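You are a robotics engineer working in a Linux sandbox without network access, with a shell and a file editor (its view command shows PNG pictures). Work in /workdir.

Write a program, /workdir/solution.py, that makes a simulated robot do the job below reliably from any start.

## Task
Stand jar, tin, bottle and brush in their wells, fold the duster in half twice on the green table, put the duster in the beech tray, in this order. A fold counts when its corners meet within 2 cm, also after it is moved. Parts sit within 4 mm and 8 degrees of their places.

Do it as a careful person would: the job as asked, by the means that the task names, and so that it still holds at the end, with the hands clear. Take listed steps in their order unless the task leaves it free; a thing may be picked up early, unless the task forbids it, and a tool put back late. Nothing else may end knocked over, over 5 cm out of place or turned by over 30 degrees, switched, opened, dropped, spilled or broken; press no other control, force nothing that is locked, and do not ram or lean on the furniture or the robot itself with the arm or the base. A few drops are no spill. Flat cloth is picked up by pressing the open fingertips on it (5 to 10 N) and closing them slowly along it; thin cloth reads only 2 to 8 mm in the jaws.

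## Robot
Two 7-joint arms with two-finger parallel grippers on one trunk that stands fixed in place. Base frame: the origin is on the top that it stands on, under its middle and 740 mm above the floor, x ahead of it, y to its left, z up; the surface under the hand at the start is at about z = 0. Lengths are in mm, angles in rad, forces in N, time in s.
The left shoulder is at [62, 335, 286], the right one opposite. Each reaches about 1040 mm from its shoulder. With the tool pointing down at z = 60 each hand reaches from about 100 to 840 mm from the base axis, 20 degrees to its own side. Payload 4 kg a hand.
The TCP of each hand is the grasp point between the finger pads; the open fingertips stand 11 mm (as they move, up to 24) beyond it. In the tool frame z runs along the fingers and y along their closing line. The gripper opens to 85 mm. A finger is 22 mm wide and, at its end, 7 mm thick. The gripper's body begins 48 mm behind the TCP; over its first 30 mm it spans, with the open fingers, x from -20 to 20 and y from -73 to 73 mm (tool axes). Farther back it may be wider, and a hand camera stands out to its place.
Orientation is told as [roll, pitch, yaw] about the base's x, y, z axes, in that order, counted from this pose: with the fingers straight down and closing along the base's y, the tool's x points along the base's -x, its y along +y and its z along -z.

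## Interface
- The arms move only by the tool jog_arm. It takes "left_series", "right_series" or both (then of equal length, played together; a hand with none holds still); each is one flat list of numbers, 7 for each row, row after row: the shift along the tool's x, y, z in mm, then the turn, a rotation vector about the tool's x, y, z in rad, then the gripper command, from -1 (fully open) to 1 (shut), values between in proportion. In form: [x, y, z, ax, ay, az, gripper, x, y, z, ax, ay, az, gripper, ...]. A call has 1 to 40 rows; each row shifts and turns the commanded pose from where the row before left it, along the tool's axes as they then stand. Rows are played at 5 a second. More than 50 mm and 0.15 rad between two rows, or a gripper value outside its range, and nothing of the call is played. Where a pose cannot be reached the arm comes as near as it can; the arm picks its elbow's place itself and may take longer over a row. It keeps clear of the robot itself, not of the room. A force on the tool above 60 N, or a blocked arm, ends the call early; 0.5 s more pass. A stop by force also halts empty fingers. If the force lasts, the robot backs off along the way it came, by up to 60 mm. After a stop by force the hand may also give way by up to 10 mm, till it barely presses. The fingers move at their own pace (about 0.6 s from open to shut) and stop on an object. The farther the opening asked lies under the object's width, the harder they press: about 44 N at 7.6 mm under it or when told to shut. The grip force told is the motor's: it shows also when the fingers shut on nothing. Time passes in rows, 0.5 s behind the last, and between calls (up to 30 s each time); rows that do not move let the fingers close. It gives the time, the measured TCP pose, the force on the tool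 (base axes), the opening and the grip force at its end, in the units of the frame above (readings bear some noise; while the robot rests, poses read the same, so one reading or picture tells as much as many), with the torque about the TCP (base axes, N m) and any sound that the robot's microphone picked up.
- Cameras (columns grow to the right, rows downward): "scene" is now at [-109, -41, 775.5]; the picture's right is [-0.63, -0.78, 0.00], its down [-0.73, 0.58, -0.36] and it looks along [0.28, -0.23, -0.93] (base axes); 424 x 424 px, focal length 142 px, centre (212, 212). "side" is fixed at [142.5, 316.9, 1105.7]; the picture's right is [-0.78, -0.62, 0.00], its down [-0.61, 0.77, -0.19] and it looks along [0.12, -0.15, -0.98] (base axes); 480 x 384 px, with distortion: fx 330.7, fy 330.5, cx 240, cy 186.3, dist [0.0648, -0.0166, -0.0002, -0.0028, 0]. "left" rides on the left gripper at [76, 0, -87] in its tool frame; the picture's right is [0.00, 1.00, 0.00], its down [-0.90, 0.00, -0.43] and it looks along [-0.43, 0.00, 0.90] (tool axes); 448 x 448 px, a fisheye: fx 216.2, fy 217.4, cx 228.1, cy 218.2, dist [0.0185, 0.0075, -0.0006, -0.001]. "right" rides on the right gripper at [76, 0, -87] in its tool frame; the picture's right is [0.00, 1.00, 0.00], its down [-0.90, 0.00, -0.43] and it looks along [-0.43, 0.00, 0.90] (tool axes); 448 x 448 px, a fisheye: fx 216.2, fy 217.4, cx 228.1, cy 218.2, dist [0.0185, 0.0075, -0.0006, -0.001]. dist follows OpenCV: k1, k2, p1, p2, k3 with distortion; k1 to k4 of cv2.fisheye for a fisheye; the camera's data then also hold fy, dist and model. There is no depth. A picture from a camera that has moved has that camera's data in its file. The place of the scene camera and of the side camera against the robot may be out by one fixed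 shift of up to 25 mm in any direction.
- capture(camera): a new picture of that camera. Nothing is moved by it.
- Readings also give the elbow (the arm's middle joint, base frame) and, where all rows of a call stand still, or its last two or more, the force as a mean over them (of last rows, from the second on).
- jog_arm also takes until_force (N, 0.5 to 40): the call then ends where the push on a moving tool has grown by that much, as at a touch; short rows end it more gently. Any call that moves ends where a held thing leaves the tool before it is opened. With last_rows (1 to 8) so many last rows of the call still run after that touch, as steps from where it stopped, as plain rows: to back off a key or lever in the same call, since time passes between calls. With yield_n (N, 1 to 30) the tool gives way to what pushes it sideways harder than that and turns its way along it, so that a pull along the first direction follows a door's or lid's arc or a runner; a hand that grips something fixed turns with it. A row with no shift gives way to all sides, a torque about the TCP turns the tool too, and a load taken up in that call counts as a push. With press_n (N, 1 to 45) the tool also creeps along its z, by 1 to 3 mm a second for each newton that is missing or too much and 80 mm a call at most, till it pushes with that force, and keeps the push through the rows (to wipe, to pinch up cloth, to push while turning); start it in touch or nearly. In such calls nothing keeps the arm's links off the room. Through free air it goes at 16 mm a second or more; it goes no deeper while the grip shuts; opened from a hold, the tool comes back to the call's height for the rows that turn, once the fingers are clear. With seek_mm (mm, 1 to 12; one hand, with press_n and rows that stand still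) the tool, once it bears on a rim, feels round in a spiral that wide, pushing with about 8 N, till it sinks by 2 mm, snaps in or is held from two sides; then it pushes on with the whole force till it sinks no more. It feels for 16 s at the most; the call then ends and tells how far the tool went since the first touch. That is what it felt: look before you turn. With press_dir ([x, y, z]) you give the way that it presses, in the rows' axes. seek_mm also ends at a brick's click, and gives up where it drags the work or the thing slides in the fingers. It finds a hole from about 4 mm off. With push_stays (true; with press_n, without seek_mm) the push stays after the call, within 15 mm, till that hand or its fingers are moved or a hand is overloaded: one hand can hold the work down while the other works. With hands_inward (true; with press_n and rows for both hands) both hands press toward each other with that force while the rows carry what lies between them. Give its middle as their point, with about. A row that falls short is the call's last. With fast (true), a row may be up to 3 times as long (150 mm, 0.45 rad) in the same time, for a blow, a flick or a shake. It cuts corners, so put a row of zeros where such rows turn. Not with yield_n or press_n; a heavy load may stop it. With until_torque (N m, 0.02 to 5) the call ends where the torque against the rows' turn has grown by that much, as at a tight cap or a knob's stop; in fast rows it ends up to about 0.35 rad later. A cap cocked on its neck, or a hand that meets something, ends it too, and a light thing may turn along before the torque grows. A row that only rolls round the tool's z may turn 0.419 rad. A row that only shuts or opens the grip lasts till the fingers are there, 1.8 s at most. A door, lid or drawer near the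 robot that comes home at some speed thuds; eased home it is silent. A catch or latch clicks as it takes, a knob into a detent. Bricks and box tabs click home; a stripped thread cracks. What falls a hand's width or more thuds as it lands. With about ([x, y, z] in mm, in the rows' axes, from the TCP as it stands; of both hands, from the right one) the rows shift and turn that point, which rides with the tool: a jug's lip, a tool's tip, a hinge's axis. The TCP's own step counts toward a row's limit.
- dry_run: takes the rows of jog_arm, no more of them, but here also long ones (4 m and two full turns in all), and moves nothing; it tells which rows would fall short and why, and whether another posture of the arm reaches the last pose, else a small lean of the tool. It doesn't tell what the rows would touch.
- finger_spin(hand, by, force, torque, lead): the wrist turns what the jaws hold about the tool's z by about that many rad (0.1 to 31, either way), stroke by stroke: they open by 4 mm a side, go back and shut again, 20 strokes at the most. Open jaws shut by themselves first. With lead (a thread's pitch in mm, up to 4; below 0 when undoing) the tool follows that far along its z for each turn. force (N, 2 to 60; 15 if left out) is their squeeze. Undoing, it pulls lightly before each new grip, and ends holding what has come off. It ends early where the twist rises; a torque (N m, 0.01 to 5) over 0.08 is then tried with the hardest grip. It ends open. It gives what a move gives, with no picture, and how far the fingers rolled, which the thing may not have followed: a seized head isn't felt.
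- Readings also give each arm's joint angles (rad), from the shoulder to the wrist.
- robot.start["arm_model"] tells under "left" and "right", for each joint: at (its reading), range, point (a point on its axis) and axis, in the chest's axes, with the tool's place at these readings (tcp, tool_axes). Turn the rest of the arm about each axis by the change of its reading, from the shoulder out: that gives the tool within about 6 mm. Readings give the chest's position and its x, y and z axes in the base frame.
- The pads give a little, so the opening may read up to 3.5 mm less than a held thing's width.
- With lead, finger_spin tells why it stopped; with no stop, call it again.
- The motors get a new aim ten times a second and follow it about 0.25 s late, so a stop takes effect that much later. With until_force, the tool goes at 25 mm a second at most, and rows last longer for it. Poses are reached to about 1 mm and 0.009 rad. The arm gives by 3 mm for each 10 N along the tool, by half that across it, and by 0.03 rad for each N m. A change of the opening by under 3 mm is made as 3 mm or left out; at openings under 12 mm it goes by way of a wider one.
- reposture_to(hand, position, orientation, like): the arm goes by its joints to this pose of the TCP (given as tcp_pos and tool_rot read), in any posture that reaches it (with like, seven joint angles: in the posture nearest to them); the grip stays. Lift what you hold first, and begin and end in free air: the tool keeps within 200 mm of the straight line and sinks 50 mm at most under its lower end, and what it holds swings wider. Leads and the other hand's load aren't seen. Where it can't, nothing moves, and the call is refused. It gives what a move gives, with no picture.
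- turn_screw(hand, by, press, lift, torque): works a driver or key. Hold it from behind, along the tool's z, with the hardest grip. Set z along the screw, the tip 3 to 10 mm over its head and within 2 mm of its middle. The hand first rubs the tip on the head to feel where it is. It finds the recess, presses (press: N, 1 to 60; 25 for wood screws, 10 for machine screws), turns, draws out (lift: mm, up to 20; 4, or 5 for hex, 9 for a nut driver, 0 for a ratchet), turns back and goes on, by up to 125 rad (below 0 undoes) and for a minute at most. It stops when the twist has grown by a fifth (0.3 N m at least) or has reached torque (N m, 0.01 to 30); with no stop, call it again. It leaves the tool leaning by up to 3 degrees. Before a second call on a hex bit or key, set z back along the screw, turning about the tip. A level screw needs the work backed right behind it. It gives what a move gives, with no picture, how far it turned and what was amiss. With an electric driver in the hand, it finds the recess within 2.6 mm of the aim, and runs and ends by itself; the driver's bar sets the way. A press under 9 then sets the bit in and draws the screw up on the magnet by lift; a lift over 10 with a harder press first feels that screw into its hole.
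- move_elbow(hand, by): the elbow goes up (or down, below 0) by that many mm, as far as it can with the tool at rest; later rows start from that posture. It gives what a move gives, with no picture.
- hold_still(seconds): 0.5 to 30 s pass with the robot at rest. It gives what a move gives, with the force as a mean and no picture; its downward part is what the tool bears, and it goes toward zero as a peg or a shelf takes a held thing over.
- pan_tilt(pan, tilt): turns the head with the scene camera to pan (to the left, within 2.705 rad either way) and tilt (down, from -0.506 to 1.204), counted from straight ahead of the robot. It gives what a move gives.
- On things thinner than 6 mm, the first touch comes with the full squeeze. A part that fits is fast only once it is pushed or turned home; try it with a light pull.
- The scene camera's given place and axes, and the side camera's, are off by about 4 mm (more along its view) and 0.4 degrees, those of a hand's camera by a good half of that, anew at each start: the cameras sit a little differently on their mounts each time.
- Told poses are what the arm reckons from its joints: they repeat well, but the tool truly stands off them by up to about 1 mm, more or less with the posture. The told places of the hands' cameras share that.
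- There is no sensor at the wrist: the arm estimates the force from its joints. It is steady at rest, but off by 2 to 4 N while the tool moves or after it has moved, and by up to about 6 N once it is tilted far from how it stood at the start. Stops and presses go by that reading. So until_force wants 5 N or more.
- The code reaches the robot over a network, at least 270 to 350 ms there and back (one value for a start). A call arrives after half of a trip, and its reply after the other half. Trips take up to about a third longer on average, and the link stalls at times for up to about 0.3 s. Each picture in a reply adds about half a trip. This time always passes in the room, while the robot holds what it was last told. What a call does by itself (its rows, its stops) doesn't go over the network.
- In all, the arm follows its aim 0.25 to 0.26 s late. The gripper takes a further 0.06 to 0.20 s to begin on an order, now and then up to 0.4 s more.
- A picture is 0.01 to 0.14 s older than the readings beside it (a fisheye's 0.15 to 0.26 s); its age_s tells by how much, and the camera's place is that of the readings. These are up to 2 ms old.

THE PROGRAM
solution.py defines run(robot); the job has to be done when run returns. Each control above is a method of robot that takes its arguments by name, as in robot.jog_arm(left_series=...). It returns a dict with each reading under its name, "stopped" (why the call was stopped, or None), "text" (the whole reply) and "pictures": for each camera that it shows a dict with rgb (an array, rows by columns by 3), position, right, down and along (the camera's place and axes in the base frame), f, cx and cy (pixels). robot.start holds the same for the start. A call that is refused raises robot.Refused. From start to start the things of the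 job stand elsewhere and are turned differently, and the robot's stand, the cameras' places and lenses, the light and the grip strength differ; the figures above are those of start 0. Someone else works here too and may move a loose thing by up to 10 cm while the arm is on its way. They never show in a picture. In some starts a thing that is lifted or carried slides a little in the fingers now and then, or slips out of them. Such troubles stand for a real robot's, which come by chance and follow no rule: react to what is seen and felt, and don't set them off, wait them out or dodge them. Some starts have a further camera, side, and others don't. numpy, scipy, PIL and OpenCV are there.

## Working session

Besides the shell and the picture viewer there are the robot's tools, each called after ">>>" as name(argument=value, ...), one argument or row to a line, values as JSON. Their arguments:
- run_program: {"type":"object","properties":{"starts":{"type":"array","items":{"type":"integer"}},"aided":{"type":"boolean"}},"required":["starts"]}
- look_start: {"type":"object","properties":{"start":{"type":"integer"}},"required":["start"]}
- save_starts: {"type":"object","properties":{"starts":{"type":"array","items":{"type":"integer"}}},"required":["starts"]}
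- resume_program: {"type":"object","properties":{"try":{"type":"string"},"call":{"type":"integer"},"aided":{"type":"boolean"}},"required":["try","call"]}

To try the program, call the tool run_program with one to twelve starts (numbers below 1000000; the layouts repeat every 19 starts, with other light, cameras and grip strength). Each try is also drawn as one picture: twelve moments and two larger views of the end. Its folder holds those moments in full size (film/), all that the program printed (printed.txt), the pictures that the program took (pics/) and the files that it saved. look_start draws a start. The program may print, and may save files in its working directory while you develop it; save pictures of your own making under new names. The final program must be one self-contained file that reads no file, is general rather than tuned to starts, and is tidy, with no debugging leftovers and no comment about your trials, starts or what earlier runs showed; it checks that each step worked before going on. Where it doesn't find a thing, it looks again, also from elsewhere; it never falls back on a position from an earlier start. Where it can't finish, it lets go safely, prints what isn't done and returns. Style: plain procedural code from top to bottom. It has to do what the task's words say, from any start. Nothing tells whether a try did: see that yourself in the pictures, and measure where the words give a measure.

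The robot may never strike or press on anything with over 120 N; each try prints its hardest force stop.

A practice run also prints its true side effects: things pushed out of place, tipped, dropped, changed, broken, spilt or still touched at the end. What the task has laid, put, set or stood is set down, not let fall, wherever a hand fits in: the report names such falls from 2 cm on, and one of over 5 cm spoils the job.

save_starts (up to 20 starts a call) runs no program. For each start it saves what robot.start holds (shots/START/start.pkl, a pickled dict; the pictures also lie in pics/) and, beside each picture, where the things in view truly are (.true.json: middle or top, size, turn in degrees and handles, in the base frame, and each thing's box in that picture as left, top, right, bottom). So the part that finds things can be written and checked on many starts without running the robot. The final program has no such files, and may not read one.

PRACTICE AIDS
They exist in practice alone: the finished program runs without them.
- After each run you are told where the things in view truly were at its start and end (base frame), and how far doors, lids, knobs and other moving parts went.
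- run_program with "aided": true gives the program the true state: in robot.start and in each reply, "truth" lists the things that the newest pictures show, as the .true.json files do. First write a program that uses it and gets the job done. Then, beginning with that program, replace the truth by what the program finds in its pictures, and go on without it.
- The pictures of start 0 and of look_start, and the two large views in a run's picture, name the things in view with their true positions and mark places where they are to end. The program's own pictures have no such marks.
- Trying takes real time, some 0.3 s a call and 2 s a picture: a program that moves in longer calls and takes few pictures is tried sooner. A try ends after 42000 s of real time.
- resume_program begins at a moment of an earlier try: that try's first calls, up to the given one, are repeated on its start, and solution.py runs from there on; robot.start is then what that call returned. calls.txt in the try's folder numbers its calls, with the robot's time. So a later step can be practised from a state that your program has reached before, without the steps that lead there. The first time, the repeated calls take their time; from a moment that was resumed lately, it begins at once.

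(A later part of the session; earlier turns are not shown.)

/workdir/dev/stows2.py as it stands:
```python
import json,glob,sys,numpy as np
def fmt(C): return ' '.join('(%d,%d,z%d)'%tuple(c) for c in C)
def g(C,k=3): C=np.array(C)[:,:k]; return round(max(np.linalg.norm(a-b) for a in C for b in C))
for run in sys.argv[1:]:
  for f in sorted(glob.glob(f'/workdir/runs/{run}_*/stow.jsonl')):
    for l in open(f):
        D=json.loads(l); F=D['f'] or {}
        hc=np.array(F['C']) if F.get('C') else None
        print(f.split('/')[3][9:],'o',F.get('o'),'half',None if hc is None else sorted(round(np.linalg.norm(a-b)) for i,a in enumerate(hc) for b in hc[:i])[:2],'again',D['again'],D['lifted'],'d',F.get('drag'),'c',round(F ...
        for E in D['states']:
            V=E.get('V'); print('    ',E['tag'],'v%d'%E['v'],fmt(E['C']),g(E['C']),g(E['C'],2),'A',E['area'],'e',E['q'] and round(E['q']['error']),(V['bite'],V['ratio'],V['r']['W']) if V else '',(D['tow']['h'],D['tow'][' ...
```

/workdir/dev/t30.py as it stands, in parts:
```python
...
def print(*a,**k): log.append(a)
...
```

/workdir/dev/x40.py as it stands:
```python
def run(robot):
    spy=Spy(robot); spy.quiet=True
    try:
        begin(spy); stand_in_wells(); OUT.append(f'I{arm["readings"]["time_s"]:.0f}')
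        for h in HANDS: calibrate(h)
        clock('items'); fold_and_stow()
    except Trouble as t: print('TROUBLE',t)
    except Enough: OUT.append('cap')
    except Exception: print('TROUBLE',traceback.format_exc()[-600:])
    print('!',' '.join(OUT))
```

```bash
cd /workdir; python3 dev/stows2.py 128
```

```text
39 o 56.0 half [12, 13] again [] [7.6, 4.0] d 150.0 c 1.1 
     q v51 (8,-3,z3) (-4,-13,z2) (-3,11,z1) (-2,6,z9) 24 24 A 0.272 e 12  
     s v53 (5,-3,z14) (-2,-7,z1) (-4,2,z1) (1,8,z9) 17 15 A 0.266 e 20 (20, 0.2, 53) 
     s v55 (6,-2,z11) (-3,-9,z1) (-5,2,z1) (1,8,z6) 18 17 A 0.268 e 18 (28, 0.8, 74) 
     t v60 (5,-2,z17) (-3,-12,z7) (2,1,z5) (-4,13,z11) 25 25 A 0.245 e 25  (120.0, [4.0])
40 o 32.0 half [6, 9] again [2.4, 2.7] [4.1] d 150.0 c 2.6 
     q v37 (3,-13,z4) (1,15,z3) (3,15,z1) (-7,-17,z2) 34 34 A 0.28 e 15  
     s v39 (6,-6,z9) (1,10,z3) (0,7,z3) (-7,-11,z1) 23 22 A 0.269 e 7 (20, 0.2, 72) 
     s v41 (5,-7,z11) (1,9,z4) (0,6,z4) (-7,-8,z1) 19 19 A 0.268 e 6 (28, 0.5, 65) 
     t v46 (5,-3,z5) (1,28,z6) (0,27,z5) (-6,-53,z24) 83 81 A 0.288 e 22  (120.0, [4.1])
40 o 32.0 half [9, 9] again [] [3.6, 3.2] d 150.0 c 11.2 
     q v55 (-1,5,z2) (3,1,z5) (0,-14,z3) (-2,7,z1) 21 21 A 0.271 e 4  
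     s v57 (1,3,z2) (3,3,z3) (-1,-9,z7) (-3,3,z1) 14 13 A 0.268 e 3 (20, 0.2, 62) 
     t v62 (1,13,z5) (-4,20,z14) (5,-37,z13) (-1,4,z7) 58 58 A 0.267 e 17  (120.0, [4.1])
41 o 56.0 half [4, 7] again [] [4.4, 3.6] d 150.0 c 2.8 
     q v50 (8,1,z1) (1,2,z4) (-6,-14,z1) (-2,10,z1) 24 24 A 0.26 e 8  
     s v52 (7,1,z2) (1,2,z7) (-6,-12,z1) (-2,10,z1) 22 22 A 0.257 e 8 (28, 0.8, 73) 
     s v54 (6,-6,z10) (3,4,z7) (-8,-6,z1) (-2,8,z1) 18 16 A 0.255 e 14 (20, 0.2, 50) 
     t v59 (8,-3,z11) (2,0,z12) (2,-12,z5) (-12,14,z5) 30 30 A 0.203 e None  (85.0, [6.0])
41 o 32.0 half [9, 18] again [] [1.6, 0.0] d 150.0 c 2.0 x312 v66
41 o 40.0 half [23, 31] again [] [3.2, 2.0] d 150.0 c 2.0 x257 v68
42 o 32.0 half [7, 18] again [2.3, 2.3, 0.0] [3.1] d 150.0 c 4.2 x117 v47
42 o 40.0 half [6, 8] again [2.3, 2.7] [4.3] d 150.0 c 3.5 
     q v52 (1,11,z1) (-1,15,z1) (4,-8,z1) (-4,-18,z1) 33 33 A 0.279 e 12  
     s v54 (1,9,z2) (-2,13,z2) (3,-8,z1) (-2,-14,z1) 27 27 A 0.276 e 11 (20, 0.8, 74) 
     s v56 (0,4,z2) (0,10,z3) (3,-5,z4) (-2,-9,z1) 19 19 A 0.272 e 10 (20, 0.2, 75) 
     t v61 (2,6,z9) (-3,15,z13) (-2,-1,z12) (3,-20,z5) 36 36 A 0.273 e 44  (120.0, [4.3])
43 o 56.0 half [4, 6] again [] [4.8, 4.5] d 150.0 c 3.1 
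     q v50 (9,22,z10) (4,-9,z11) (-4,-14,z2) (-9,1,z1) 39 38 A 0.292 e 47  
     s v52 (7,22,z3) (5,-8,z3) (-5,-14,z1) (-7,0,z1) 38 38 A 0.286 e 40 (20, 0.5, 74) 
     s v54 (7,21,z4) (6,-8,z3) (-5,-13,z1) (-8,0,z1) 36 36 A 0.284 e 38 (20, 0.8, 80) 
46 o 32.0 half [5, 15] again [] [2.8, 2.8] d 150.0 c 2.8 
     q v38 (-2,-8,z2) (-1,10,z1) (6,11,z3) (-3,-13,z3) 26 26 A 0.275 e 13  
     s v40 (-2,-8,z2) (-1,10,z1) (6,11,z3) (-3,-13,z3) 26 26 A 0.275 e 12 (28, 0.8, 81) 
     s v42 (-2,-7,z5) (0,1,z1) (4,13,z10) (-2,-8,z7) 22 22 A 0.269 e 11 (28, 0.5, 84) 
     t v47 (-1,-5,z7) (6,5,z5) (-1,9,z14) (-4,-9,z8) 19 18 A 0.25 e 141  (85.0, [3.8])
46 o 32.0 half [22, 30] again [2.4, 2.4, 2.4] [3.1] d 150.0 c 2.8 x245 v56
48 o 32.0 half [15, 33] again [] [3.2, 0.0] d 150.0 c 2.6 x297 v35
48 o 56.0 half [16, 33] again [] [3.2, 0.0] d 150.0 c 1.8 x246 v41
48 o 40.0 half [6, 31] again [1.9] [4.0] d 150.0 c 4.0 
     q v47 (13,32,z8) (7,-7,z1) (1,-25,z4) (-20,0,z8) 58 58 A 0.285 e 23  
     s v49 (13,21,z8) (6,-4,z1) (-1,-13,z1) (-19,-4,z11) 41 41 A 0.269 e 16 (20, 0.8, 84) 
     s v51 (13,15,z9) (6,-2,z1) (0,-11,z1) (-18,-2,z11) 35 35 A 0.265 e 11 (20, 0.5, 61) 
     t v56 (9,30,z16) (13,-11,z7) (8,-24,z8) (-30,6,z13) 55 54 A 0.267 e 23  (120.0, [3.2])
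51 o 56.0 half [2, 13] again [] [0.8, 4.0] d 110.0 c 3.2 
     q v47 (9,9,z1) (-11,-24,z3) (0,-8,z1) (2,23,z2) 49 49 A 0.277 e 17  
     s v49 (8,10,z3) (-12,-21,z2) (0,-7,z1) (3,17,z2) 41 41 A 0.276 e 12 (20, 0.8, 68) 
     s v51 (6,6,z2) (-13,-18,z2) (0,-4,z7) (7,15,z1) 39 39 A 0.273 e 11 (28, 0.2, 79) 
51 o 56.0 half [9, 11] again [] [3.6, 10.7] d 150.0 c 5.4 x152 v60
52 o 40.0 half [18, 61] again [] [3.6, 2.9] d 150.0 c 2.5 
     q v53 (15,-62,z4) (-42,37,z2) (9,44,z1) (17,-20,z8) 114 114 A 0.317 e 34  
54 o 40.0 half [6, 8] again [2.3, 2.3] [8.0] d 150.0 c 1.3 x97 v42
54 o 32.0 half [17, 25] again [2.3, 2.1, 2.1] [4.0] d 150.0 c 1.6 x253 v49
55 o 56.0 half [8, 11] again [] [9.5, 2.4] d 150.0 c 1.8 
     q v38 (1,13,z7) (-6,-35,z1) (3,7,z1) (2,15,z2) 51 51 A 0.288 e 14  
     s v40 (2,11,z8) (-8,-34,z5) (4,7,z1) (3,16,z2) 51 51 A 0.288 e 15 (20, 0.8, 84) 
     s v42 (3,10,z10) (-11,-32,z5) (3,8,z1) (6,14,z1) 49 49 A 0.289 e 15 (20, 0.2, 84) 
55 o 40.0 half [5, 30] again [] [4.1, 4.1] d 150.0 c 3.2 
     q v53 (0,5,z15) (-1,7,z14) (4,6,z2) (-4,-17,z4) 26 24 A 0.272 e 9  
     s v55 (0,1,z16) (1,6,z13) (3,4,z2) (-4,-11,z3) 20 18 A 0.268 e 12 (20, 0.8, 64) 
     s v57 (-1,0,z16) (2,7,z8) (3,4,z1) (-4,-11,z4) 19 19 A 0.271 e 11 (20, 0.5, 56) 
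     t v62 (-5,4,z17) (-1,9,z13) (3,4,z5) (2,-17,z15) 26 26 A 0.265 e 16  (85.0, [3.6])
```

```bash
cd /workdir; cat dev/crops.py; python3 dev/crops.py 6 0.75 130 128_start39:51,55,60 128_start40:37,41,46,55,57,62 128_start41:50,54,59 128_start42:52,56,61 128_start46:38,42,47 128_start55:53,57,62 128_start48:47,51,56; grep -h "^gathered\|^laid\|^tow" runs/128_start{39,40,41,42,46,55}/log.txt | cut -c1-140
```

```text
# crops.py columns scale half_mm run:k,k,k ...
exec(open('/workdir/dev/lib.py').read())
n,sc,half=int(sys.argv[1]),float(sys.argv[2]),float(sys.argv[3]); ims=[]
for a in sys.argv[4:]:
    run,ks=a.split(':')
    ks=[k for part in ks.split(',') for k in (range(int(part.split('-')[0]),int(part.split('-')[-1])+1))]
    for k in ks:
        v=pkl(f'/workdir/runs/{run}/v{k:03d}.pkl')
        try: t=duster_truth(v); C=np.array(t['own_corners']); c=np.array(t['centre'])
        except Exception: C=[]; c=scene['solids']['duster'][0][0]
        st=half/150; P=grid(c,half,st,3); im=bgr(sample(v['rgb'],project(v,P))[::-1,::-1])
        for i,q in enumerate(C):
            p=tuple(int(x) for x in (P[-1,-1]-q)[1::-1]/st); cv2.circle(im,p,2,(255,0,255),-1); cv2.putText(im,f'{i}z{q[2]:.0f}',(min(p[0]+3,265),p[1]+(i-1)*3),0,.35,(0,255,255))
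        cv2.putText(im,f'{run.split("start")[1]} {k}',(2,12),0,.45,(255,255,255)); ims.append(im)
sheet(ims,n,scale=sc)
tow 1.01
gathered (-192,9,-10) (-182,18,-16) (-180,3,-16) (-186,-3,-13) 4.0
laid (-187,12,-1) (-179,21,-9) (-184,8,-11) (-176,-3,-6) 4.0
tow 4.08
gathered (-191,-6,-17) (-187,-26,-17) (-186,-24,-18) (-179,-8,-18) 4.1
laid (-189,1,-11) (-186,-31,-9) (-184,-30,-11) (-175,51,9) 3.6
tow 2.84
gathered (-191,-11,-15) (-192,-10,-14) (-189,6,-12) (-186,-13,-16) 4.1
laid (-185,-29,-11) (-181,-35,-4) (-188,26,-4) (-184,-17,-10) 3.6
tow 3.24
gathered (-187,-4,-10) (-182,-9,-10) (-173,2,-15) (-177,-18,-15) 6.0
laid (-189,-41,-3) (-181,-44,-2) (-183,-32,-10) (-168,-58,-10) 3.6
tow 2.55
gathered (-186,-24,-15) (-185,-29,-13) (-191,-6,-15) (-186,-3,-16) 4.3
laid (-186,1,-4) (-182,-8,-1) (-183,7,-1) (-187,27,-10) 4.3
tow 2.44
gathered (-181,14,-16) (-185,5,-17) (-190,-5,-14) (-182,15,-14) 3.8
laid (-186,16,-7) (-194,7,-9) (-187,4,-1) (-183,22,-6) 3.5
tow 2.56
gathered (-184,-9,-5) (-184,-16,-8) (-187,-14,-16) (-183,5,-14) 3.6
laid (-184,-7,4) (-188,-12,-3) (-191,-7,-11) (-190,15,0) 3.2
```

View /workdir/out/t.png

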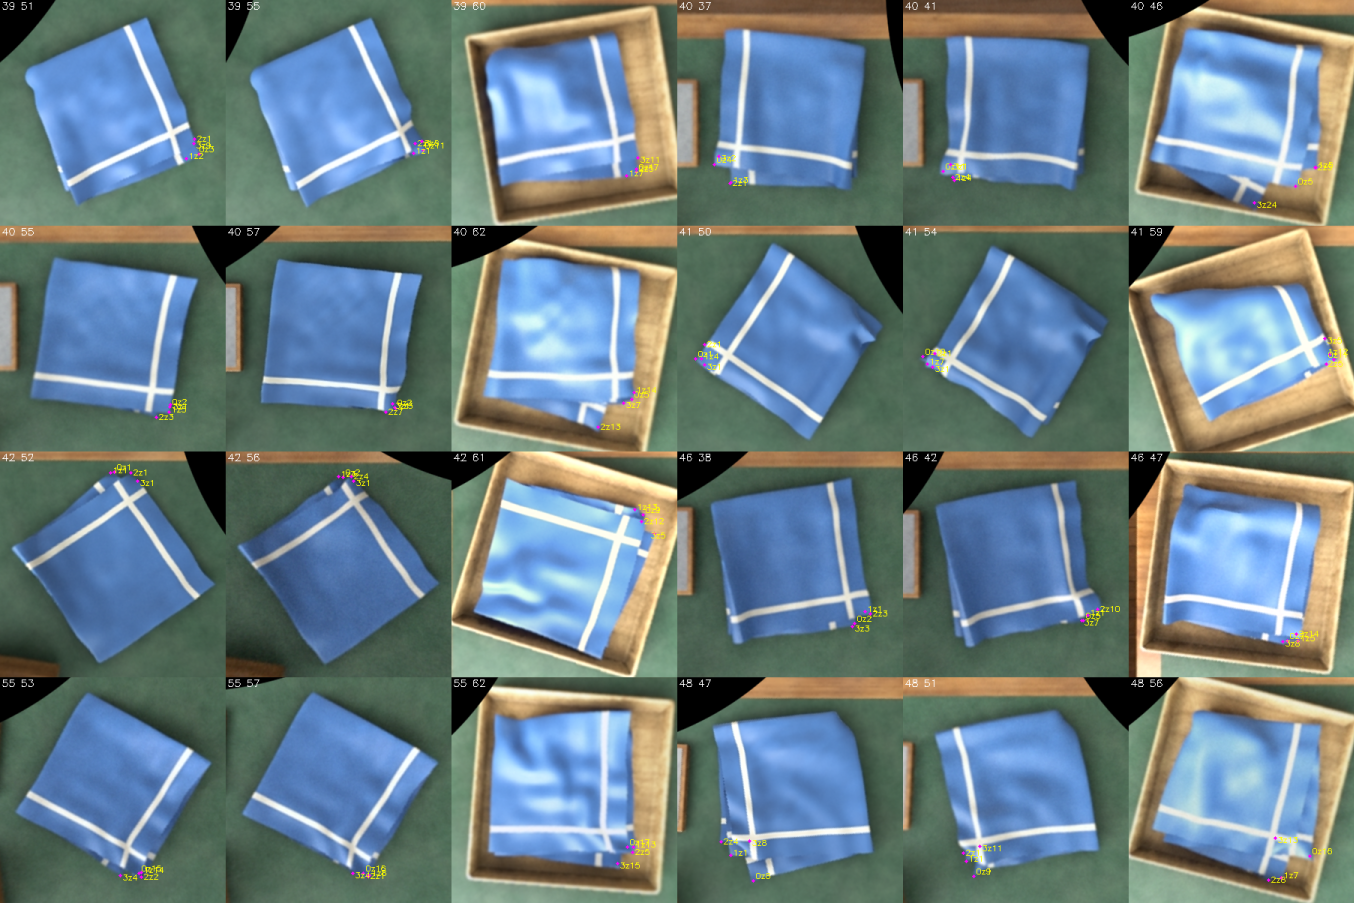

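```bash
cd /workdir; cat dev/brief.py; for s in 39 40 41 42 43 45 46 48 51 52 54 55; do echo "== $s: $(python3 - <<E
import re
out=[]
for l in open('/workdir/runs/128_start$s/log.txt'):
    m=re.match(r'sight v(\d+) t=(\d+) area ([\d.]+)',l)
    if m: out.append(f'[{int(m[1])}:{m[2]} {m[3][1:]}]')
    elif l.startswith('pair'): out.append('P'+l.split()[2])
    elif l.startswith('hang'): out.append('H')
    elif l.startswith('tow'): out.append('T')
    elif l.startswith('Looking'): out.append('!'+l[15:45].strip())
print(' '.join(out))
E
)"; done
```

```text
import sys,re
for run in sys.argv[1:]:
    L=open(f'/workdir/runs/{run}/log.txt').read().split('\n'); i=[k for k,l in enumerate(L) if '== items' in l]
    out=[]
    for l in L[i[0] if i else 0:]:
        if l.startswith('sight'): m=re.match(r'sight v0*(\d+) t=(\d+) area (\S+)',l); out.append(f'| {m[1]}:{m[3][1:] if m[3][0]=="0" else "1."}')
        elif l.startswith('pair'): p=l.split(); out.append(f'P{p[2]}')
        elif l.startswith('taut'): out.append('t'+l.split()[1])
        elif l.startswith('hang'): out.append('H'+l[5])
        elif l.startswith('to tray'): out.append('T')
        elif l.startswith('lifted'): out.append(l[7:].replace(' ',''))
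        elif l.startswith('carry'): out.append('slip' if 'left the tool' in l else 'FORCE' if 'force' in l else 'reach')
        elif l.startswith(('Looking again','Again')): out.append('<'+l.split(':',1)[1].strip()[4:34]+'>')
        elif '== flat' in l: out.append('FLAT')
        elif l.startswith('sort '): out.append('sort')
    print(run[4:],' '.join(out),'\n')
== 39: !the jar is not where it was. [42:360 .20] H [43:410 .44] P330 !the left hand has not caught t [44:456 .44] P330 [46:511 .50] P156 [47:583 .80] P164 [48:648 .89] P196 [49:713 .99] P276 [50:776 .52] P130 [51:857 .27] [53:878 .27] [55:896 .27] T [60:944 .24] [62:950 .24] P330 !the hands cannot come so close [63:992 .24] P330 !the hands cannot come so close [64:1038 .24] P330 !the hands cannot come so close [65:1080 .24] P330 !the hands cannot come so close [66:1119 .24] H [67:1168 .53] P128 [68:1232 .71] P188 [69:1302 .94]
== 40: [31:260 .16] H [33:326 .54] P192 [34:390 .94] P176 [35:458 .91] P276 [36:512 .51] P133 [37:613 .28] [39:634 .27] [41:653 .27] T [46:719 .29] [48:725 .29] P330 !the left hand has not caught t [49:805 .28] H [50:874 .45] P330 [51:944 .49] P188 [52:1035 .76] P196 [53:1108 .95] P272 [54:1171 .52] P135 [55:1244 .27] [57:1290 .27] T [62:1349 .27] [64:1356 .27]
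== 41: !the left hand did not get ther [40:370 .19] H [41:433 .38] P136 [42:500 .76] P184 [43:554 .91] P200 [44:612 .84] P192 [45:684 .83] P192 [46:748 .85] P192 [47:815 .87] P192 [48:887 .98] P273 [49:959 .51] P134 [50:1021 .26] [52:1038 .26] [54:1055 .25] T [59:1112 .20] [61:1119 .20] H [62:1181 .37] P330 [63:1247 .78] P196 [64:1300 .96] P265 [65:1366 .50] P127 !the right hand has not caught [66:1415 .50] P133 [68:1471 .36] [69:1473 .37]
== 42: !the tin is not where it was. [40:314 .20] H [41:370 .47] P330 [43:434 .54] P164 [44:513 .89] P192 [45:596 .97] P271 [46:655 .51] P131 [47:751 .31] [48:754 .31] P330 [49:822 .90] P192 [50:893 .94] P272 [51:965 .50] P130 [52:1064 .28] [54:1094 .28] [56:1135 .27] T [61:1208 .27] [63:1215 .27] H [64:1281 .45] P330 [65:1354 .52]
== 43: !the left hand did not get ther [43:376 .24] H [44:430 .32] P330 [46:506 .60] P188 [47:563 .91] P196 [48:619 .98] P272 [49:670 .51] P130 [50:736 .29] [52:774 .29] [54:816 .28] [56:834 .29] P330 !the left hand has not caught t [57:887 .27] H [59:941 .23] P330 !the right hand has not caught [60:1000 .23] P330 [62:1068 .27] P330 [63:1144 .35] P116 [64:1201 .54] P176 [65:1254 .86] P192 [66:1313 .83]
== 45: !the right hand did not get the !the right hand did not get the !the right hand did not get the !the right hand did not get the [76:731 .19] H [78:809 .32] P330 [79:891 .61] P148 [81:989 .25] P330 !the right hand has not caught [82:1063 .26] P330 [83:1133 .37] P330 [84:1217 .32] H [85:1270 .36] P192 [86:1330 .80]
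== 46: [28:235 .16] H [29:297 .48] P160 !the left hand has not caught t [30:349 .46] P330 [31:417 .53] P136 !the right hand has not caught [32:478 .52] P330 [34:565 .59] P192 [36:648 .00] P272 [37:710 .52] P134 [38:769 .27] [40:785 .28] [42:805 .27] T [47:870 .25] [49:877 .25] H [50:941 .44] P330 [51:1006 .42] P160 [52:1068 .67] P140 [53:1132 .88] P184 [54:1199 .96] P272 [55:1263 .51] P133 [56:1359 .36] [57:1362 .36]
== 48: [28:227 .16] H [30:293 .38] P330 [31:356 .76] P271 [32:424 .51] P134 !the right hand has not caught [35:476 .45] [36:478 .46] P164 [38:539 .90] P192 [39:600 .98] P272 [40:672 .52] P134 !the right hand has not caught [41:722 .43] [42:725 .44] P330 [43:786 .70] P188 [44:857 .97] P274 [46:930 .52] P131 [47:1016 .28] [49:1044 .27] [51:1081 .27] T [56:1146 .27] [58:1153 .27] H [59:1204 .44] P164 [60:1277 .55] P180 [61:1331 .92]
== 51: !the jar is not where it was. [42:336 .15] H [43:408 .41] P160 [44:478 .80] P192 [45:550 .98] P274 [46:626 .51] P132 [47:698 .28] [49:733 .28] [51:760 .27] [53:781 .27] P330 [54:850 .32] H [55:907 .54] P140 [56:964 .73] P172 [57:1035 .97] P268 [58:1102 .51] P132 [60:1193 .32] [61:1196 .32] P330 [63:1266 .41] H [64:1301 .40]
== 52: !the right hand did not get the [40:341 .19] H [41:410 .34] P330 [42:476 .73] P196 [44:556 .20] H [46:611 .25] H [47:655 .49] P330 [48:718 .69] P188 [49:783 .93] P196 [50:856 .96] P200 [51:929 .95] P276 [52:994 .51] P131 [53:1059 .32] [55:1078 .31] P330 [56:1147 .30] H [58:1219 .36] P330 [59:1284 .26] H [60:1334 .41]
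== 54: [33:281 .19] H [35:330 .34] P330 !the left hand has not caught t [36:395 .36] P330 [37:460 .44] P148 [38:533 .89] P172 [39:600 .90] P192 [40:670 .95] P275 [41:733 .52] P132 [42:832 .30] [43:835 .29] P330 [44:904 .63] P188 [45:982 .95] P184 [46:1057 .96] P271 [47:1123 .51] P135 [49:1224 .35] [50:1226 .37] P140 [51:1292 .77] P176 [52:1369 .91]
== 55: [28:232 .22] H !the duster has slipped out of [32:278 .16] H [34:338 .40] P152 [35:409 .61] P192 [36:469 .95] P272 [37:536 .51] P134 [38:607 .29] [40:637 .29] [42:658 .29] [44:665 .29] P330 !the left hand has not caught t [45:732 .28] P330 !the left hand has not caught t [46:788 .27] H [47:848 .37] P330 [48:908 .61] P200 [49:969 .38] P330 [50:1030 .81] P180 [51:1110 .89] P267 [52:1167 .51] P132 [53:1234 .27] [55:1254 .27] [57:1272 .27] T [62:1334 .27] [64:1342 .26]
```

```bash
cd /workdir; sed -n '1,/== items/p' runs/128_start45/log.txt | cut -c1-200 | head -70
```

```text
holder 1.81 [-4.3 -1.5 -0.9]
holder 1.77 [ 4.2  3.7 -1. ]
mount right [  1.6  -2.4  -0.9 107.5 128.7]
top jar 0.89 0.78 [309.8 177.8  27. ] [0. 0. 1.]
plan jar right 0.0 True [-0. -0.  0.]
near jar 0.95 1.35 [-1.7  0.7  0. ]
held jar 45.6 18.1
   [31] jog_arm t=113.3 ['stopped in row 5 (right hand): the held thing left the tool; the commanded pose is now the measured one']
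Looking again: the right hand did not get there: stopped in row 5 (right hand): the held thing left the tool; the commanded pose is now the measured one.
top jar 0.92 0.64 [315.1 178.8  27. ] [0. 0. 1.]
plan jar right 0.0 True [-0. -0.  0.]
near jar 0.96 1.34 [-3.6  1.8  0. ]
held jar 45.6 18.4
over jar 1.4 [-1.8  1.7 28. ]
down 10.8 [-0.1, -2.3, 1.9]
holder 1.73 [-0.7 -0.5  0.3]
well jar 1.2 [ 2.4 -0.8  0. ]
top tin 0.92 1.22 [389.  -51.6  19. ] [ 1.   -0.02  0.  ]
plan tin right 0.2 None [ 0.8  -0.02  0.  ]
near tin 0.29 0.96 [0.7 0.5 0. ]
held tin 37.5 18.0
stood -0.5
top tin 0.92 1.86 [ 313.9 -171.1   34.5] [0. 0. 1.]
plan tin right 0.05 True [-0. -0.  0.]
near tin 0.89 1.45 [0.2 0.3 0. ]
held tin 37.5 18.3
   [87] jog_arm t=269.2 ['heard: thud', 'stopped in row 11 (right hand): the held thing left the tool; the commanded pose is now the measured one']
Looking again: the right hand did not get there: stopped in row 11 (right hand): the held thing left the tool; the commanded pose is now the measured one.
top tin 0.89 1.26 [ 266.4 -151.5   19. ] [-0.91  0.42  0.  ]
plan tin right 1.47 None [ 0.18 -0.08  0.  ]
near tin 0.78 1.22 [-0.4  0.6  0. ]
held tin 37.2 17.7
   [116] jog_arm t=357.9 ['stopped in row 8 (right hand): the held thing left the tool; the commanded pose is now the measured one']
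Looking again: the right hand did not get there: stopped in row 8 (right hand): the held thing left the tool; the commanded pose is now the measured one.
top tin 0.87 1.27 [ 258.4 -136.4   19. ] [-0.92  0.38  0.  ]
plan tin right 1.92 None [ 0.37 -0.15  0.  ]
near tin 0.51 1.19 [-1.7  0.3  0. ]
held tin 37.2 17.9
stood 19.2
top tin 0.95 1.26 [ 290.6 -468.4   19. ] [-0.52 -0.86  0.  ]
plan tin right 0.2 None [-0.36 -0.6   0.  ]
near tin 0.86 1.21 [-0.   0.2  0. ]
held tin 37.5 18.6
stood -0.7
top tin 0.91 1.79 [ 306.8 -478.9   34.5] [0. 0. 1.]
plan tin right 0.1 True [-0. -0.  0.]
near tin 0.87 1.41 [-0.3 -0.   0. ]
held tin 37.5 17.8
   [169] jog_arm t=500.9 ['heard: thud', 'stopped in row 25 (right hand): the held thing left the tool; the commanded pose is now the measured one']
Looking again: the right hand did not get there: stopped in row 25 (right hand): the held thing left the tool; the commanded pose is now the measured one.
top tin 0.9 1.22 [ 379.1 -264.    19. ] [0.39 0.92 0.  ]
plan tin right 0.21 None [0.31 0.74 0.  ]
near tin 0.39 1.16 [2.1 4.3 0. ]
held tin 37.5 18.0
stood 0.4
top tin 0.95 1.92 [ 325.7 -176.    34.5] [0. 0. 1.]
plan tin right 1.31 True [-0. -0.  0.]
near tin 0.87 1.48 [-0.2  0.2  0. ]
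held tin 37.5 17.5
over tin 1.03 [-0.6 -0.7 28. ]
down 8.0 [0.5, -2.9, 2.4]
holder 1.64 [-0.6 -1.   1.2]
well tin 1.69 [0.5 0.8 0. ]
top bottle 0.65 1.28 [264.5 -70.8  50. ] [0. 0. 1.]
plan bottle right 1.74 True [0.14 0.14 0.  ]
near bottle 0.79 1.26 [-1.  -0.9  0. ]
held bottle 29.7 18.4
over bottle 1.28 [-1.7  1.3 28. ]
down 7.7 [1.4, -1.6, 1.6]
holder 1.58 [-0.  0.  1.]
```

```bash
cd /workdir; ls; wc -l src/*.py dev/x40.py dev/x50.py dev/x45.py dev/harness.py
```

```text
__pycache__
dev
log.txt
out
pics
runs
shots
solution.py
src
src_069
src_096
src_124
start0
   110 src/a_geometry.py
   156 src/b_model.py
   216 src/c_motion.py
   213 src/d_vision.py
   260 src/e_survey.py
   316 src/f_items.py
   241 src/g_duster_sight.py
   340 src/h_duster_moves.py
    91 src/i_tow.py
   304 src/j_duster.py
    10 dev/x40.py
    72 dev/x50.py
    75 dev/x45.py
   106 dev/harness.py
  2510 total
```

```bash
cd /workdir; cat src/j_duster.py
```

```text
# ---------------------------------------------------------------- spreading, folding and putting away

# How two hands lift and lay the cloth: the distance between them, the cloth's width and hanging length, its drag,
# how far they draw back as they lift, how far the first wrist leans outward at the pinch and both lean ahead at the end,
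# how deep they press, their openings before and after, their pace.
SPREAD = dict(span=200.0, width=DUSTER, hang=DUSTER - 34, drag=70.0, draw=90.0, tilt=0.0, lead=-0.35,
              depth=1.0, opening=PINCH_OPENING, release=30.0, step=30.0)
STRETCH = dict(SPREAD, span=330.0, width=380.0, hang=250.0, drag=40.0, draw=0.0, lead=0.0)
FIRST_FOLD = dict(SPREAD, span=278.0, width=DUSTER + 24, hang=150.0, drag=150.0, draw=0.0, lead=0.0, release=26.0, step=25.0)
SECOND_FOLD = dict(span=130.0, width=DUSTER / 2 + 30, hang=155.0, drag=150.0, draw=0.0, tilt=0.4, lead=0.4,
                   depth=2.0, opening=40.0, release=20.0, step=15.0)
# The drags for a fold, each with its price: the shorter ones are for where there is little room.
FOLD_DRAGS = (150.0, 0.0), (110.0, 0.6), (70.0, 1.6)
# A pinch near a corner would tuck it under, so it keeps this far from the crosses.
CORNER_CLEARANCE = 32.0


def clear_part(sight, trace):
    """The part of a trace that is not near a corner, nor near an end where a corner may be hidden."""
    along = 4.0 * np.arange(len(trace))
    from_end = np.minimum(along, along[::-1])
    clear, apart = from_end >= 44, np.ones(len(trace), bool)
    for _, place, _ in sight["crosses"]:
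        index = np.argmin(norm(trace - place))
        if norm(trace[index] - place) < 8 and from_end[index] < 40:
            clear |= (from_end >= 16) & (np.abs(along - along[index]) < CROSSES_APART - 2 * CORNER_CLEARANCE)
        apart &= norm(trace - place) > CORNER_CLEARANCE
    usable = np.flatnonzero(clear & apart)
    return trace[usable[0]:usable[-1] + 1] if len(usable) else trace[:0]


def body_side(sight, point, line):
    """The direction across the line in which more of the cloth lies."""
    side = across(unit(line))
    return side * (1 if side @ (at_height(sight["points"][sight["mask"]].mean(0)) - point) > 0 else -1)


def edge_holds(sight):
    """Pairs of points on one stripe: (cost, points, their ways to each other, the length of stripe between them)."""
    pairs = []
    for trace in sight["traces"][:4]:
        part = clear_part(sight, trace)
        count = min(len(part), int(SPREAD["span"] / 4) + 1)
        for length in {count, min(count, 36)}:
            for first in {0, len(part) - length} if length < count else {(len(part) - length) // 2}:
                piece = part[first:first + length]
                if length > 29 and norm(piece[0] - piece[-1]) > 112:
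                    span = 4.0 * (length - 1)
                    inwards = unit(piece[8] - piece[0]), unit(piece[-9] - piece[-1])
                    pairs.append(((SPREAD["span"] - span) / 50 + DICE.uniform(0, 0.4), piece[[0, -1]], inwards, span))
    return sorted(pairs, key=lambda pair: pair[0])


def far_holds(sight):
    """Pairs of points far apart that lie near the hem, or at the ends of the heap: (cost, points)."""
    places = [(0.0, point) for trace in sight["traces"] if len(clear_part(sight, trace)) for point in clear_part(sight, trace)[[0, -1]]]
    places += [(1 - score, place + way * CORNER_CLEARANCE) for score, place, ways in sight["crosses"] for way in ways]
    cloth = at_height(sight["points"][sight["mask"]])
    for way in heading(sight["box"][1] + np.arange(8) * np.pi / 4):
        ring = cloth[np.abs(norm(cloth - cloth[np.argmax(cloth @ way)]) - 66) < 4]
        places.append((0.8, ring.mean(0)))
    inner = ndimage.binary_erosion(sight["mask"], iterations=4).astype(np.float32)
    places = [(doubt + DICE.uniform(0, 0.3), point) for doubt, point in places if read_at(sight, inner, point) > 0.5
              and all(norm(point - place) > CORNER_CLEARANCE - 3 for _, place, _ in sight["crosses"])]
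    pairs = [(doubt_a + doubt_b + max(STRETCH["span"] - norm(b - a), 0) / 80, np.array([a, b]))
             for (doubt_a, a), (doubt_b, b) in itertools.combinations(places, 2) if 130 < norm(b - a) < STRETCH["span"] + 20]
    return sorted(pairs, key=lambda pair: pair[0])


def plan_spread(sight, inset):
    """The best plan to lift the duster by one edge, pinching this far inside its stripe, and lay it out flat."""
    best, pairs = {"cost": np.inf}, edge_holds(sight)
    if not pairs:
        return best
    ends, ways, costs = pair_lanes(SPREAD)
    middles = ends - ways * CROSSES_APART / 2
    costs = costs + np.minimum(line_cost(middles, across(ways), FIRST_FOLD), 0.5 + line_cost(middles, ways, FIRST_FOLD))
    for cost, points, inwards, span in pairs:
        if cost + 0.3 < best["cost"]:
            body = body_side(sight, np.mean(points, 0), points[1] - points[0])
            plan = plan_pair(points + body * inset, inwards, body, dict(SPREAD, span=span), ends, ways, costs - costs.min())
            print("edge", round(span), round(cost, 2), round(plan["cost"], 2))  # DEBUG
            best = min(best, dict(plan, cost=plan["cost"] + cost), key=lambda option: option["cost"])
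    return best


def plan_stretch(sight):
    """The best plan to lift the duster by two points far apart: pulled taut, it falls into one plain fold and shows an edge."""
    best, (ends, ways, costs) = {"cost": np.inf}, pair_lanes(STRETCH)
    costs = costs + np.minimum(*(line_cost(ends - ways * 100 + across(ways) * sign * 80, unit(ways + across(ways) * sign), SPREAD)
                                 for sign in (1, -1)))
    for (cost, points), sign in itertools.product(far_holds(sight)[:10], (1, -1)):
        if cost + 0.3 < best["cost"]:
            line = unit(points[1] - points[0])
            plan = plan_pair(points, (line, -line), across(line) * sign, STRETCH, ends, ways, costs - costs.min())
            best = min(best, dict(plan, cost=plan["cost"] + cost), key=lambda option: option["cost"])
    return best


def single_holds(sight):
    """Points to lift the duster by with one hand: (cost, point, the direction to the hem). Best is an end of a long stripe."""
    holds_found = []
    for trace in sight["traces"]:
        part = clear_part(sight, trace)
        for point in part[[0, len(part) // 2, -1]] if len(part) else []:
            index = np.argmin(norm(trace - point))
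            hem = -body_side(sight, point, trace[index + 4] - trace[index - 4])
            holds_found.append((-max(index, len(trace) - index) / 50 - len(trace) / 100, point, hem))
    for score, place, ways in sight["crosses"]:
        holds_found += [(-score / 2, place + way * CORNER_CLEARANCE, -other) for way, other in (ways, ways[::-1])]
    inner = at_height(sight["points"][ndimage.binary_erosion(sight["mask"], iterations=12)])
    for point in DICE.permutation(inner)[:20]:
        if all(norm(point - place) > 2 * CORNER_CLEARANCE for _, place, _ in sight["crosses"]):
            holds_found.append((1 - norm(point - sight["box"][0]) / 200, point, unit(point - sight["box"][0])))
    return holds_found


def hang_and_lay(sight):
    """Lift the duster with one hand until it hangs, and draw it out, edges upward, where both hands reach it."""
    hang = 1.25 * DUSTER
    hold_costs, points, hems = (np.repeat(part, 12, 0) for part in zip(*single_holds(sight)))
    turns = np.tile(np.arange(12) * np.pi / 6, len(points) // 12)
    hold_costs = hold_costs + 0.5 * np.cos(turns) ** 2 + DICE.uniform(0, 0.3, len(turns))
    options = []
    for hand in HANDS:
        takes = pinching(hand, points, angle_of(hems) + turns)
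        take_costs = solo_cost(hand, takes) + footing_cost(takes)
        if take_costs.min() > 4:
            continue
        ends, ways, costs = lanes(hang, 30.0, 190.0, [hand])
        waists = [ends - ways * back for back in (0, 0.7 * hang)]
        costs = costs + sum(reach_cost(each, waist) for each in HANDS for waist in waists) / 2 + reach_cost(hand, ends - ways * hang)
        ends, ways, costs = best_lanes(ends, ways, costs)
        costs = costs + line_cost(ends - ways * 150, ways, dict(STRETCH, span=300.0)) + DICE.uniform(0, 0.2, len(costs))
        tips = laying_tips(ends, ways, hang, 30.0)
        facings = angle_of(-ways)[:, None] + turns[:12, None, None]
        paths = holding(hand, tips + 0 * facings[..., None], facings)
        lay_costs = costs + solo_cost(hand, paths).max(-1)
        twists = 0.5 * (1 - np.cos(turns[:, None] - turns[:12]))
        total = (hold_costs + take_costs)[:, None] + twists + lay_costs.min(1)
        take, spin = np.unravel_index(np.argmin(total), total.shape)
        lane = np.argmin(lay_costs[spin])
        options.append((total.min(), hand, (takes[0][take], takes[1][take]), (paths[0][spin, lane], paths[1][spin, lane]),
                        ends[lane] - ways[lane] * hang / 2))
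    if not options:
        raise Trouble("no hand can get at the duster")
    cost, hand, take, path, middle = min(options, key=lambda option: option[0])
    print("hang", hand, round(cost, 2), tips_of(take).round(), "->", tips_of(path)[[0, -1]].round().tolist())  # DEBUG
    pinch({hand: take})
    carry_alone(hand, sight["box"][0], path, hang + 130, 30.0)
    expect_duster(middle)
    let_go([hand])


def plan_first_fold(lines):
    """The cloth is to hang from one of these middle lines, so that its halves fall together, and be laid down like that."""
    best, floor = {"cost": np.inf}, np.inf
    for drag, price in FOLD_DRAGS:
        if price + 0.3 > best["cost"]:
            break
        ends, ways, costs = pair_lanes(dict(FIRST_FOLD, drag=drag))
        costs = costs + price + line_cost(ends - ways * DUSTER / 4, ways, SECOND_FOLD)
        floor = min(floor, costs.min())
        for (doubt, (a, b), inward), sign in itertools.product(lines, (1, -1)):
            line = unit(b - a)
            style = dict(FIRST_FOLD, drag=drag, span=min(norm(b - a), CROSSES_APART) + 12)
            plan = plan_pair((a - 6 * line, b + 6 * line), (line, -line), inward * sign, style, ends, ways, costs)
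            plan.update(doubt=doubt, sign=sign)  # DEBUG
            best = min(best, dict(plan, cost=plan["cost"] + doubt / 10 + 0.2 * (sign < 0)), key=lambda option: option["cost"])
    return dict(best, floor=floor)


def plan_second_fold(half):
    """The same for the half-folded cloth. A tilted pinch close to the hem catches both its layers."""
    points = half["hem"] + half["inward"] * 17.5, half["fold"] - half["inward"] * 9
    line = unit(points[1] - points[0])
    plans = []
    for drag, price in FOLD_DRAGS:
        style = dict(SECOND_FOLD, drag=drag, span=norm(points[1] - points[0]))
        ends, ways, costs = pair_lanes(style)
        for sign in (1, -1):
            corners = ends - ways * 15 + across(ways) * sign * 53
            next_costs = np.min([start[0] for start in tow_starts(corners, unit(ways + across(ways) * sign))], 0)
            plans.append(plan_pair(points, (line, -line), across(line) * sign, style, ends, ways, costs + price + next_costs / 2))
    return min(plans, key=lambda option: option["cost"])


def tray_edges():
    box = scene["solids"]["tray"][0]
    return np.concatenate([box_edges((*box[:2], *np.subtract(box[2:], wall)), TRAY_TOP) for wall in (0, 10)])


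def look_at_tray():
    """Look straight down on the tray and fit its rim."""
    for _ in range(3):
        middle = scene["solids"]["tray"][0][0]
        view = look_at(middle + UP * TRAY_TOP, 320)
        find_tray([view], middle, 300)
        middle, angle = scene["solids"]["tray"][0][:2]
        contrast, shift, swing = snap(view, tray_edges(), middle, 10.0, 0.06)
        print("tray", round(contrast, 2), (middle + shift).round(), round(math.degrees(angle + swing), 1))  # DEBUG
        if contrast > 0.6:
            scene["solids"]["tray"] = (middle + shift, angle + swing, *TRAY_SIZE), TRAY_TOP
            return
    raise Trouble("the tray cannot be made out")


def straddle_point(sight, outward):
    """The farthest place in from the open corner where the fingertips still stand on the bare table beside it."""
    reach, aside = sight["outline"] @ outward, sight["outline"] @ across(outward)
    depth = max(depth for depth in range(1, 45) if depth == 1 or np.ptp(aside[reach > reach.max() - depth]) < STRADDLE - 12)
    tip = aside[reach > reach.max() - depth]
    return outward * (reach.max() - depth + 11) + across(outward) * (tip.min() + tip.max()) / 2


def stow(sight, quarter):
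    """Gather the folded duster's closed corner from both sides, which catches all layers, and tow it into the tray."""
    map_tows()
    plan = plan_tow(straddle_point(sight, quarter["closed"]), quarter["closed"])
    print("tow", round(plan["cost"], 2))  # DEBUG
    arm["plan"] = plan  # DEBUG
    if plan["cost"] > 12:
        raise Trouble("the duster cannot be towed from there to the tray")
    hand = plan["hand"]
    pinch({hand: plan["take"]}, STRADDLE, 8.0, 4.0)
    held("gathered", hand, quarter["closed"])  # DEBUG
    carry({hand: plan["path"]}, 22.0)
    held("laid", hand, plan["way"])  # DEBUG
    expect_duster(scene["solids"]["tray"][0][0])
    let_go([hand], 50.0, plan["way"] * 0.2)


def release_duster():
    """After a mishap: set the cloth down and lift the hands clear."""
    shut = [hand for hand in HANDS if arm[hand, "opening"] < 1]
    if shut:
        expect_duster(np.mean([pose_of(hand)[0] for hand in shut], 0))
    if any(holds(hand) for hand in shut):
        let_go(shut)
    low = [hand for hand in HANDS if pose_of(hand)[0][2] < 130]
    for hand in HANDS:
        arm[hand, "opening"] = max(arm[hand, "opening"], 30.0)
    if low:
        jog({hand: [pose_of(hand), (at_height(pose_of(hand)[0], 140), pose_of(hand)[1])] for hand in low})
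    part_hands()


def open_duster(sight, tries):
    """Take the unfolded duster one step on. Tells whether that was its first fold."""
    lines = [line for line in middle_lines(sight) if line[0] < 8 + 2 * tries["flat"]] if sight["area"] > 0.72 else []
    tries["flat"] += sight["area"] > 0.8
    if lines:
        plan = plan_first_fold(lines)
        print("fold plan", round(plan["cost"], 2), round(plan.get("floor", 9), 2))  # DEBUG
        if plan["cost"] < plan["floor"] + 4 + tries["flat"] / 2:
            record("flat", sight, plan)  # DEBUG
            lift_and_lay(plan)
            return True
    stuck, tries["area"] = abs(sight["area"] - tries["area"]) < 0.05 and sight["area"] < 0.7, sight["area"]
    plan = plan_spread(sight, 16.0 * (stuck or half_of(sight) is not None))
    if plan["cost"] > 5 or (stuck and DICE.random() < 0.3):
        other = plan_stretch(sight)
        print("stretch", round(other["cost"], 2))  # DEBUG
        plan = other if other["cost"] < plan["cost"] - 2 - 4 * (sight["area"] > 0.6) or plan["cost"] <= 5 else plan
    if plan["cost"] < 7 + 3 * sight["area"] and not (stuck and DICE.random() < 0.3):
        lift_and_lay(plan)
    else:
        hang_and_lay(sight)
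    return False


def fold_and_stow():
    """Spread the duster, fold it twice and lay it in the tray. After each step it is looked at; a bad fold is made anew."""
    folds, tries = 0, dict(flat=0, area=0.0)
    for _ in range(40):
        try:
            sight = look_at_duster(*[(400.0, 2.0), (320.0, 4.0), (240.0, 6.0)][folds])
            quarter = quarter_of(sight) if folds == 2 else None
            half = half_of(sight) if folds and not quarter else None
            record(folds, sight, quarter or half)  # DEBUG
            if quarter and ground(sight["box"][0]) == TRAY_FLOOR:
                return
            elif quarter:
                stow(sight, quarter)
            elif half and half["error"] < 24:
                map_tows()
                plan = plan_second_fold(half)
                print("second plan", round(plan["cost"], 2))  # DEBUG
                if plan["cost"] > 12:
                    folds = 0
                    continue
                folds = 2
                lift_and_lay(plan)
                look_at_tray()
            elif folds:
                folds, tries = 0, dict(flat=0, area=0.0)
            elif open_duster(sight, tries):
                folds = 1
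        except Trouble as trouble:
            print(f"Looking again: {trouble}.")
            release_duster()
    raise Trouble("the duster could not be folded")
```

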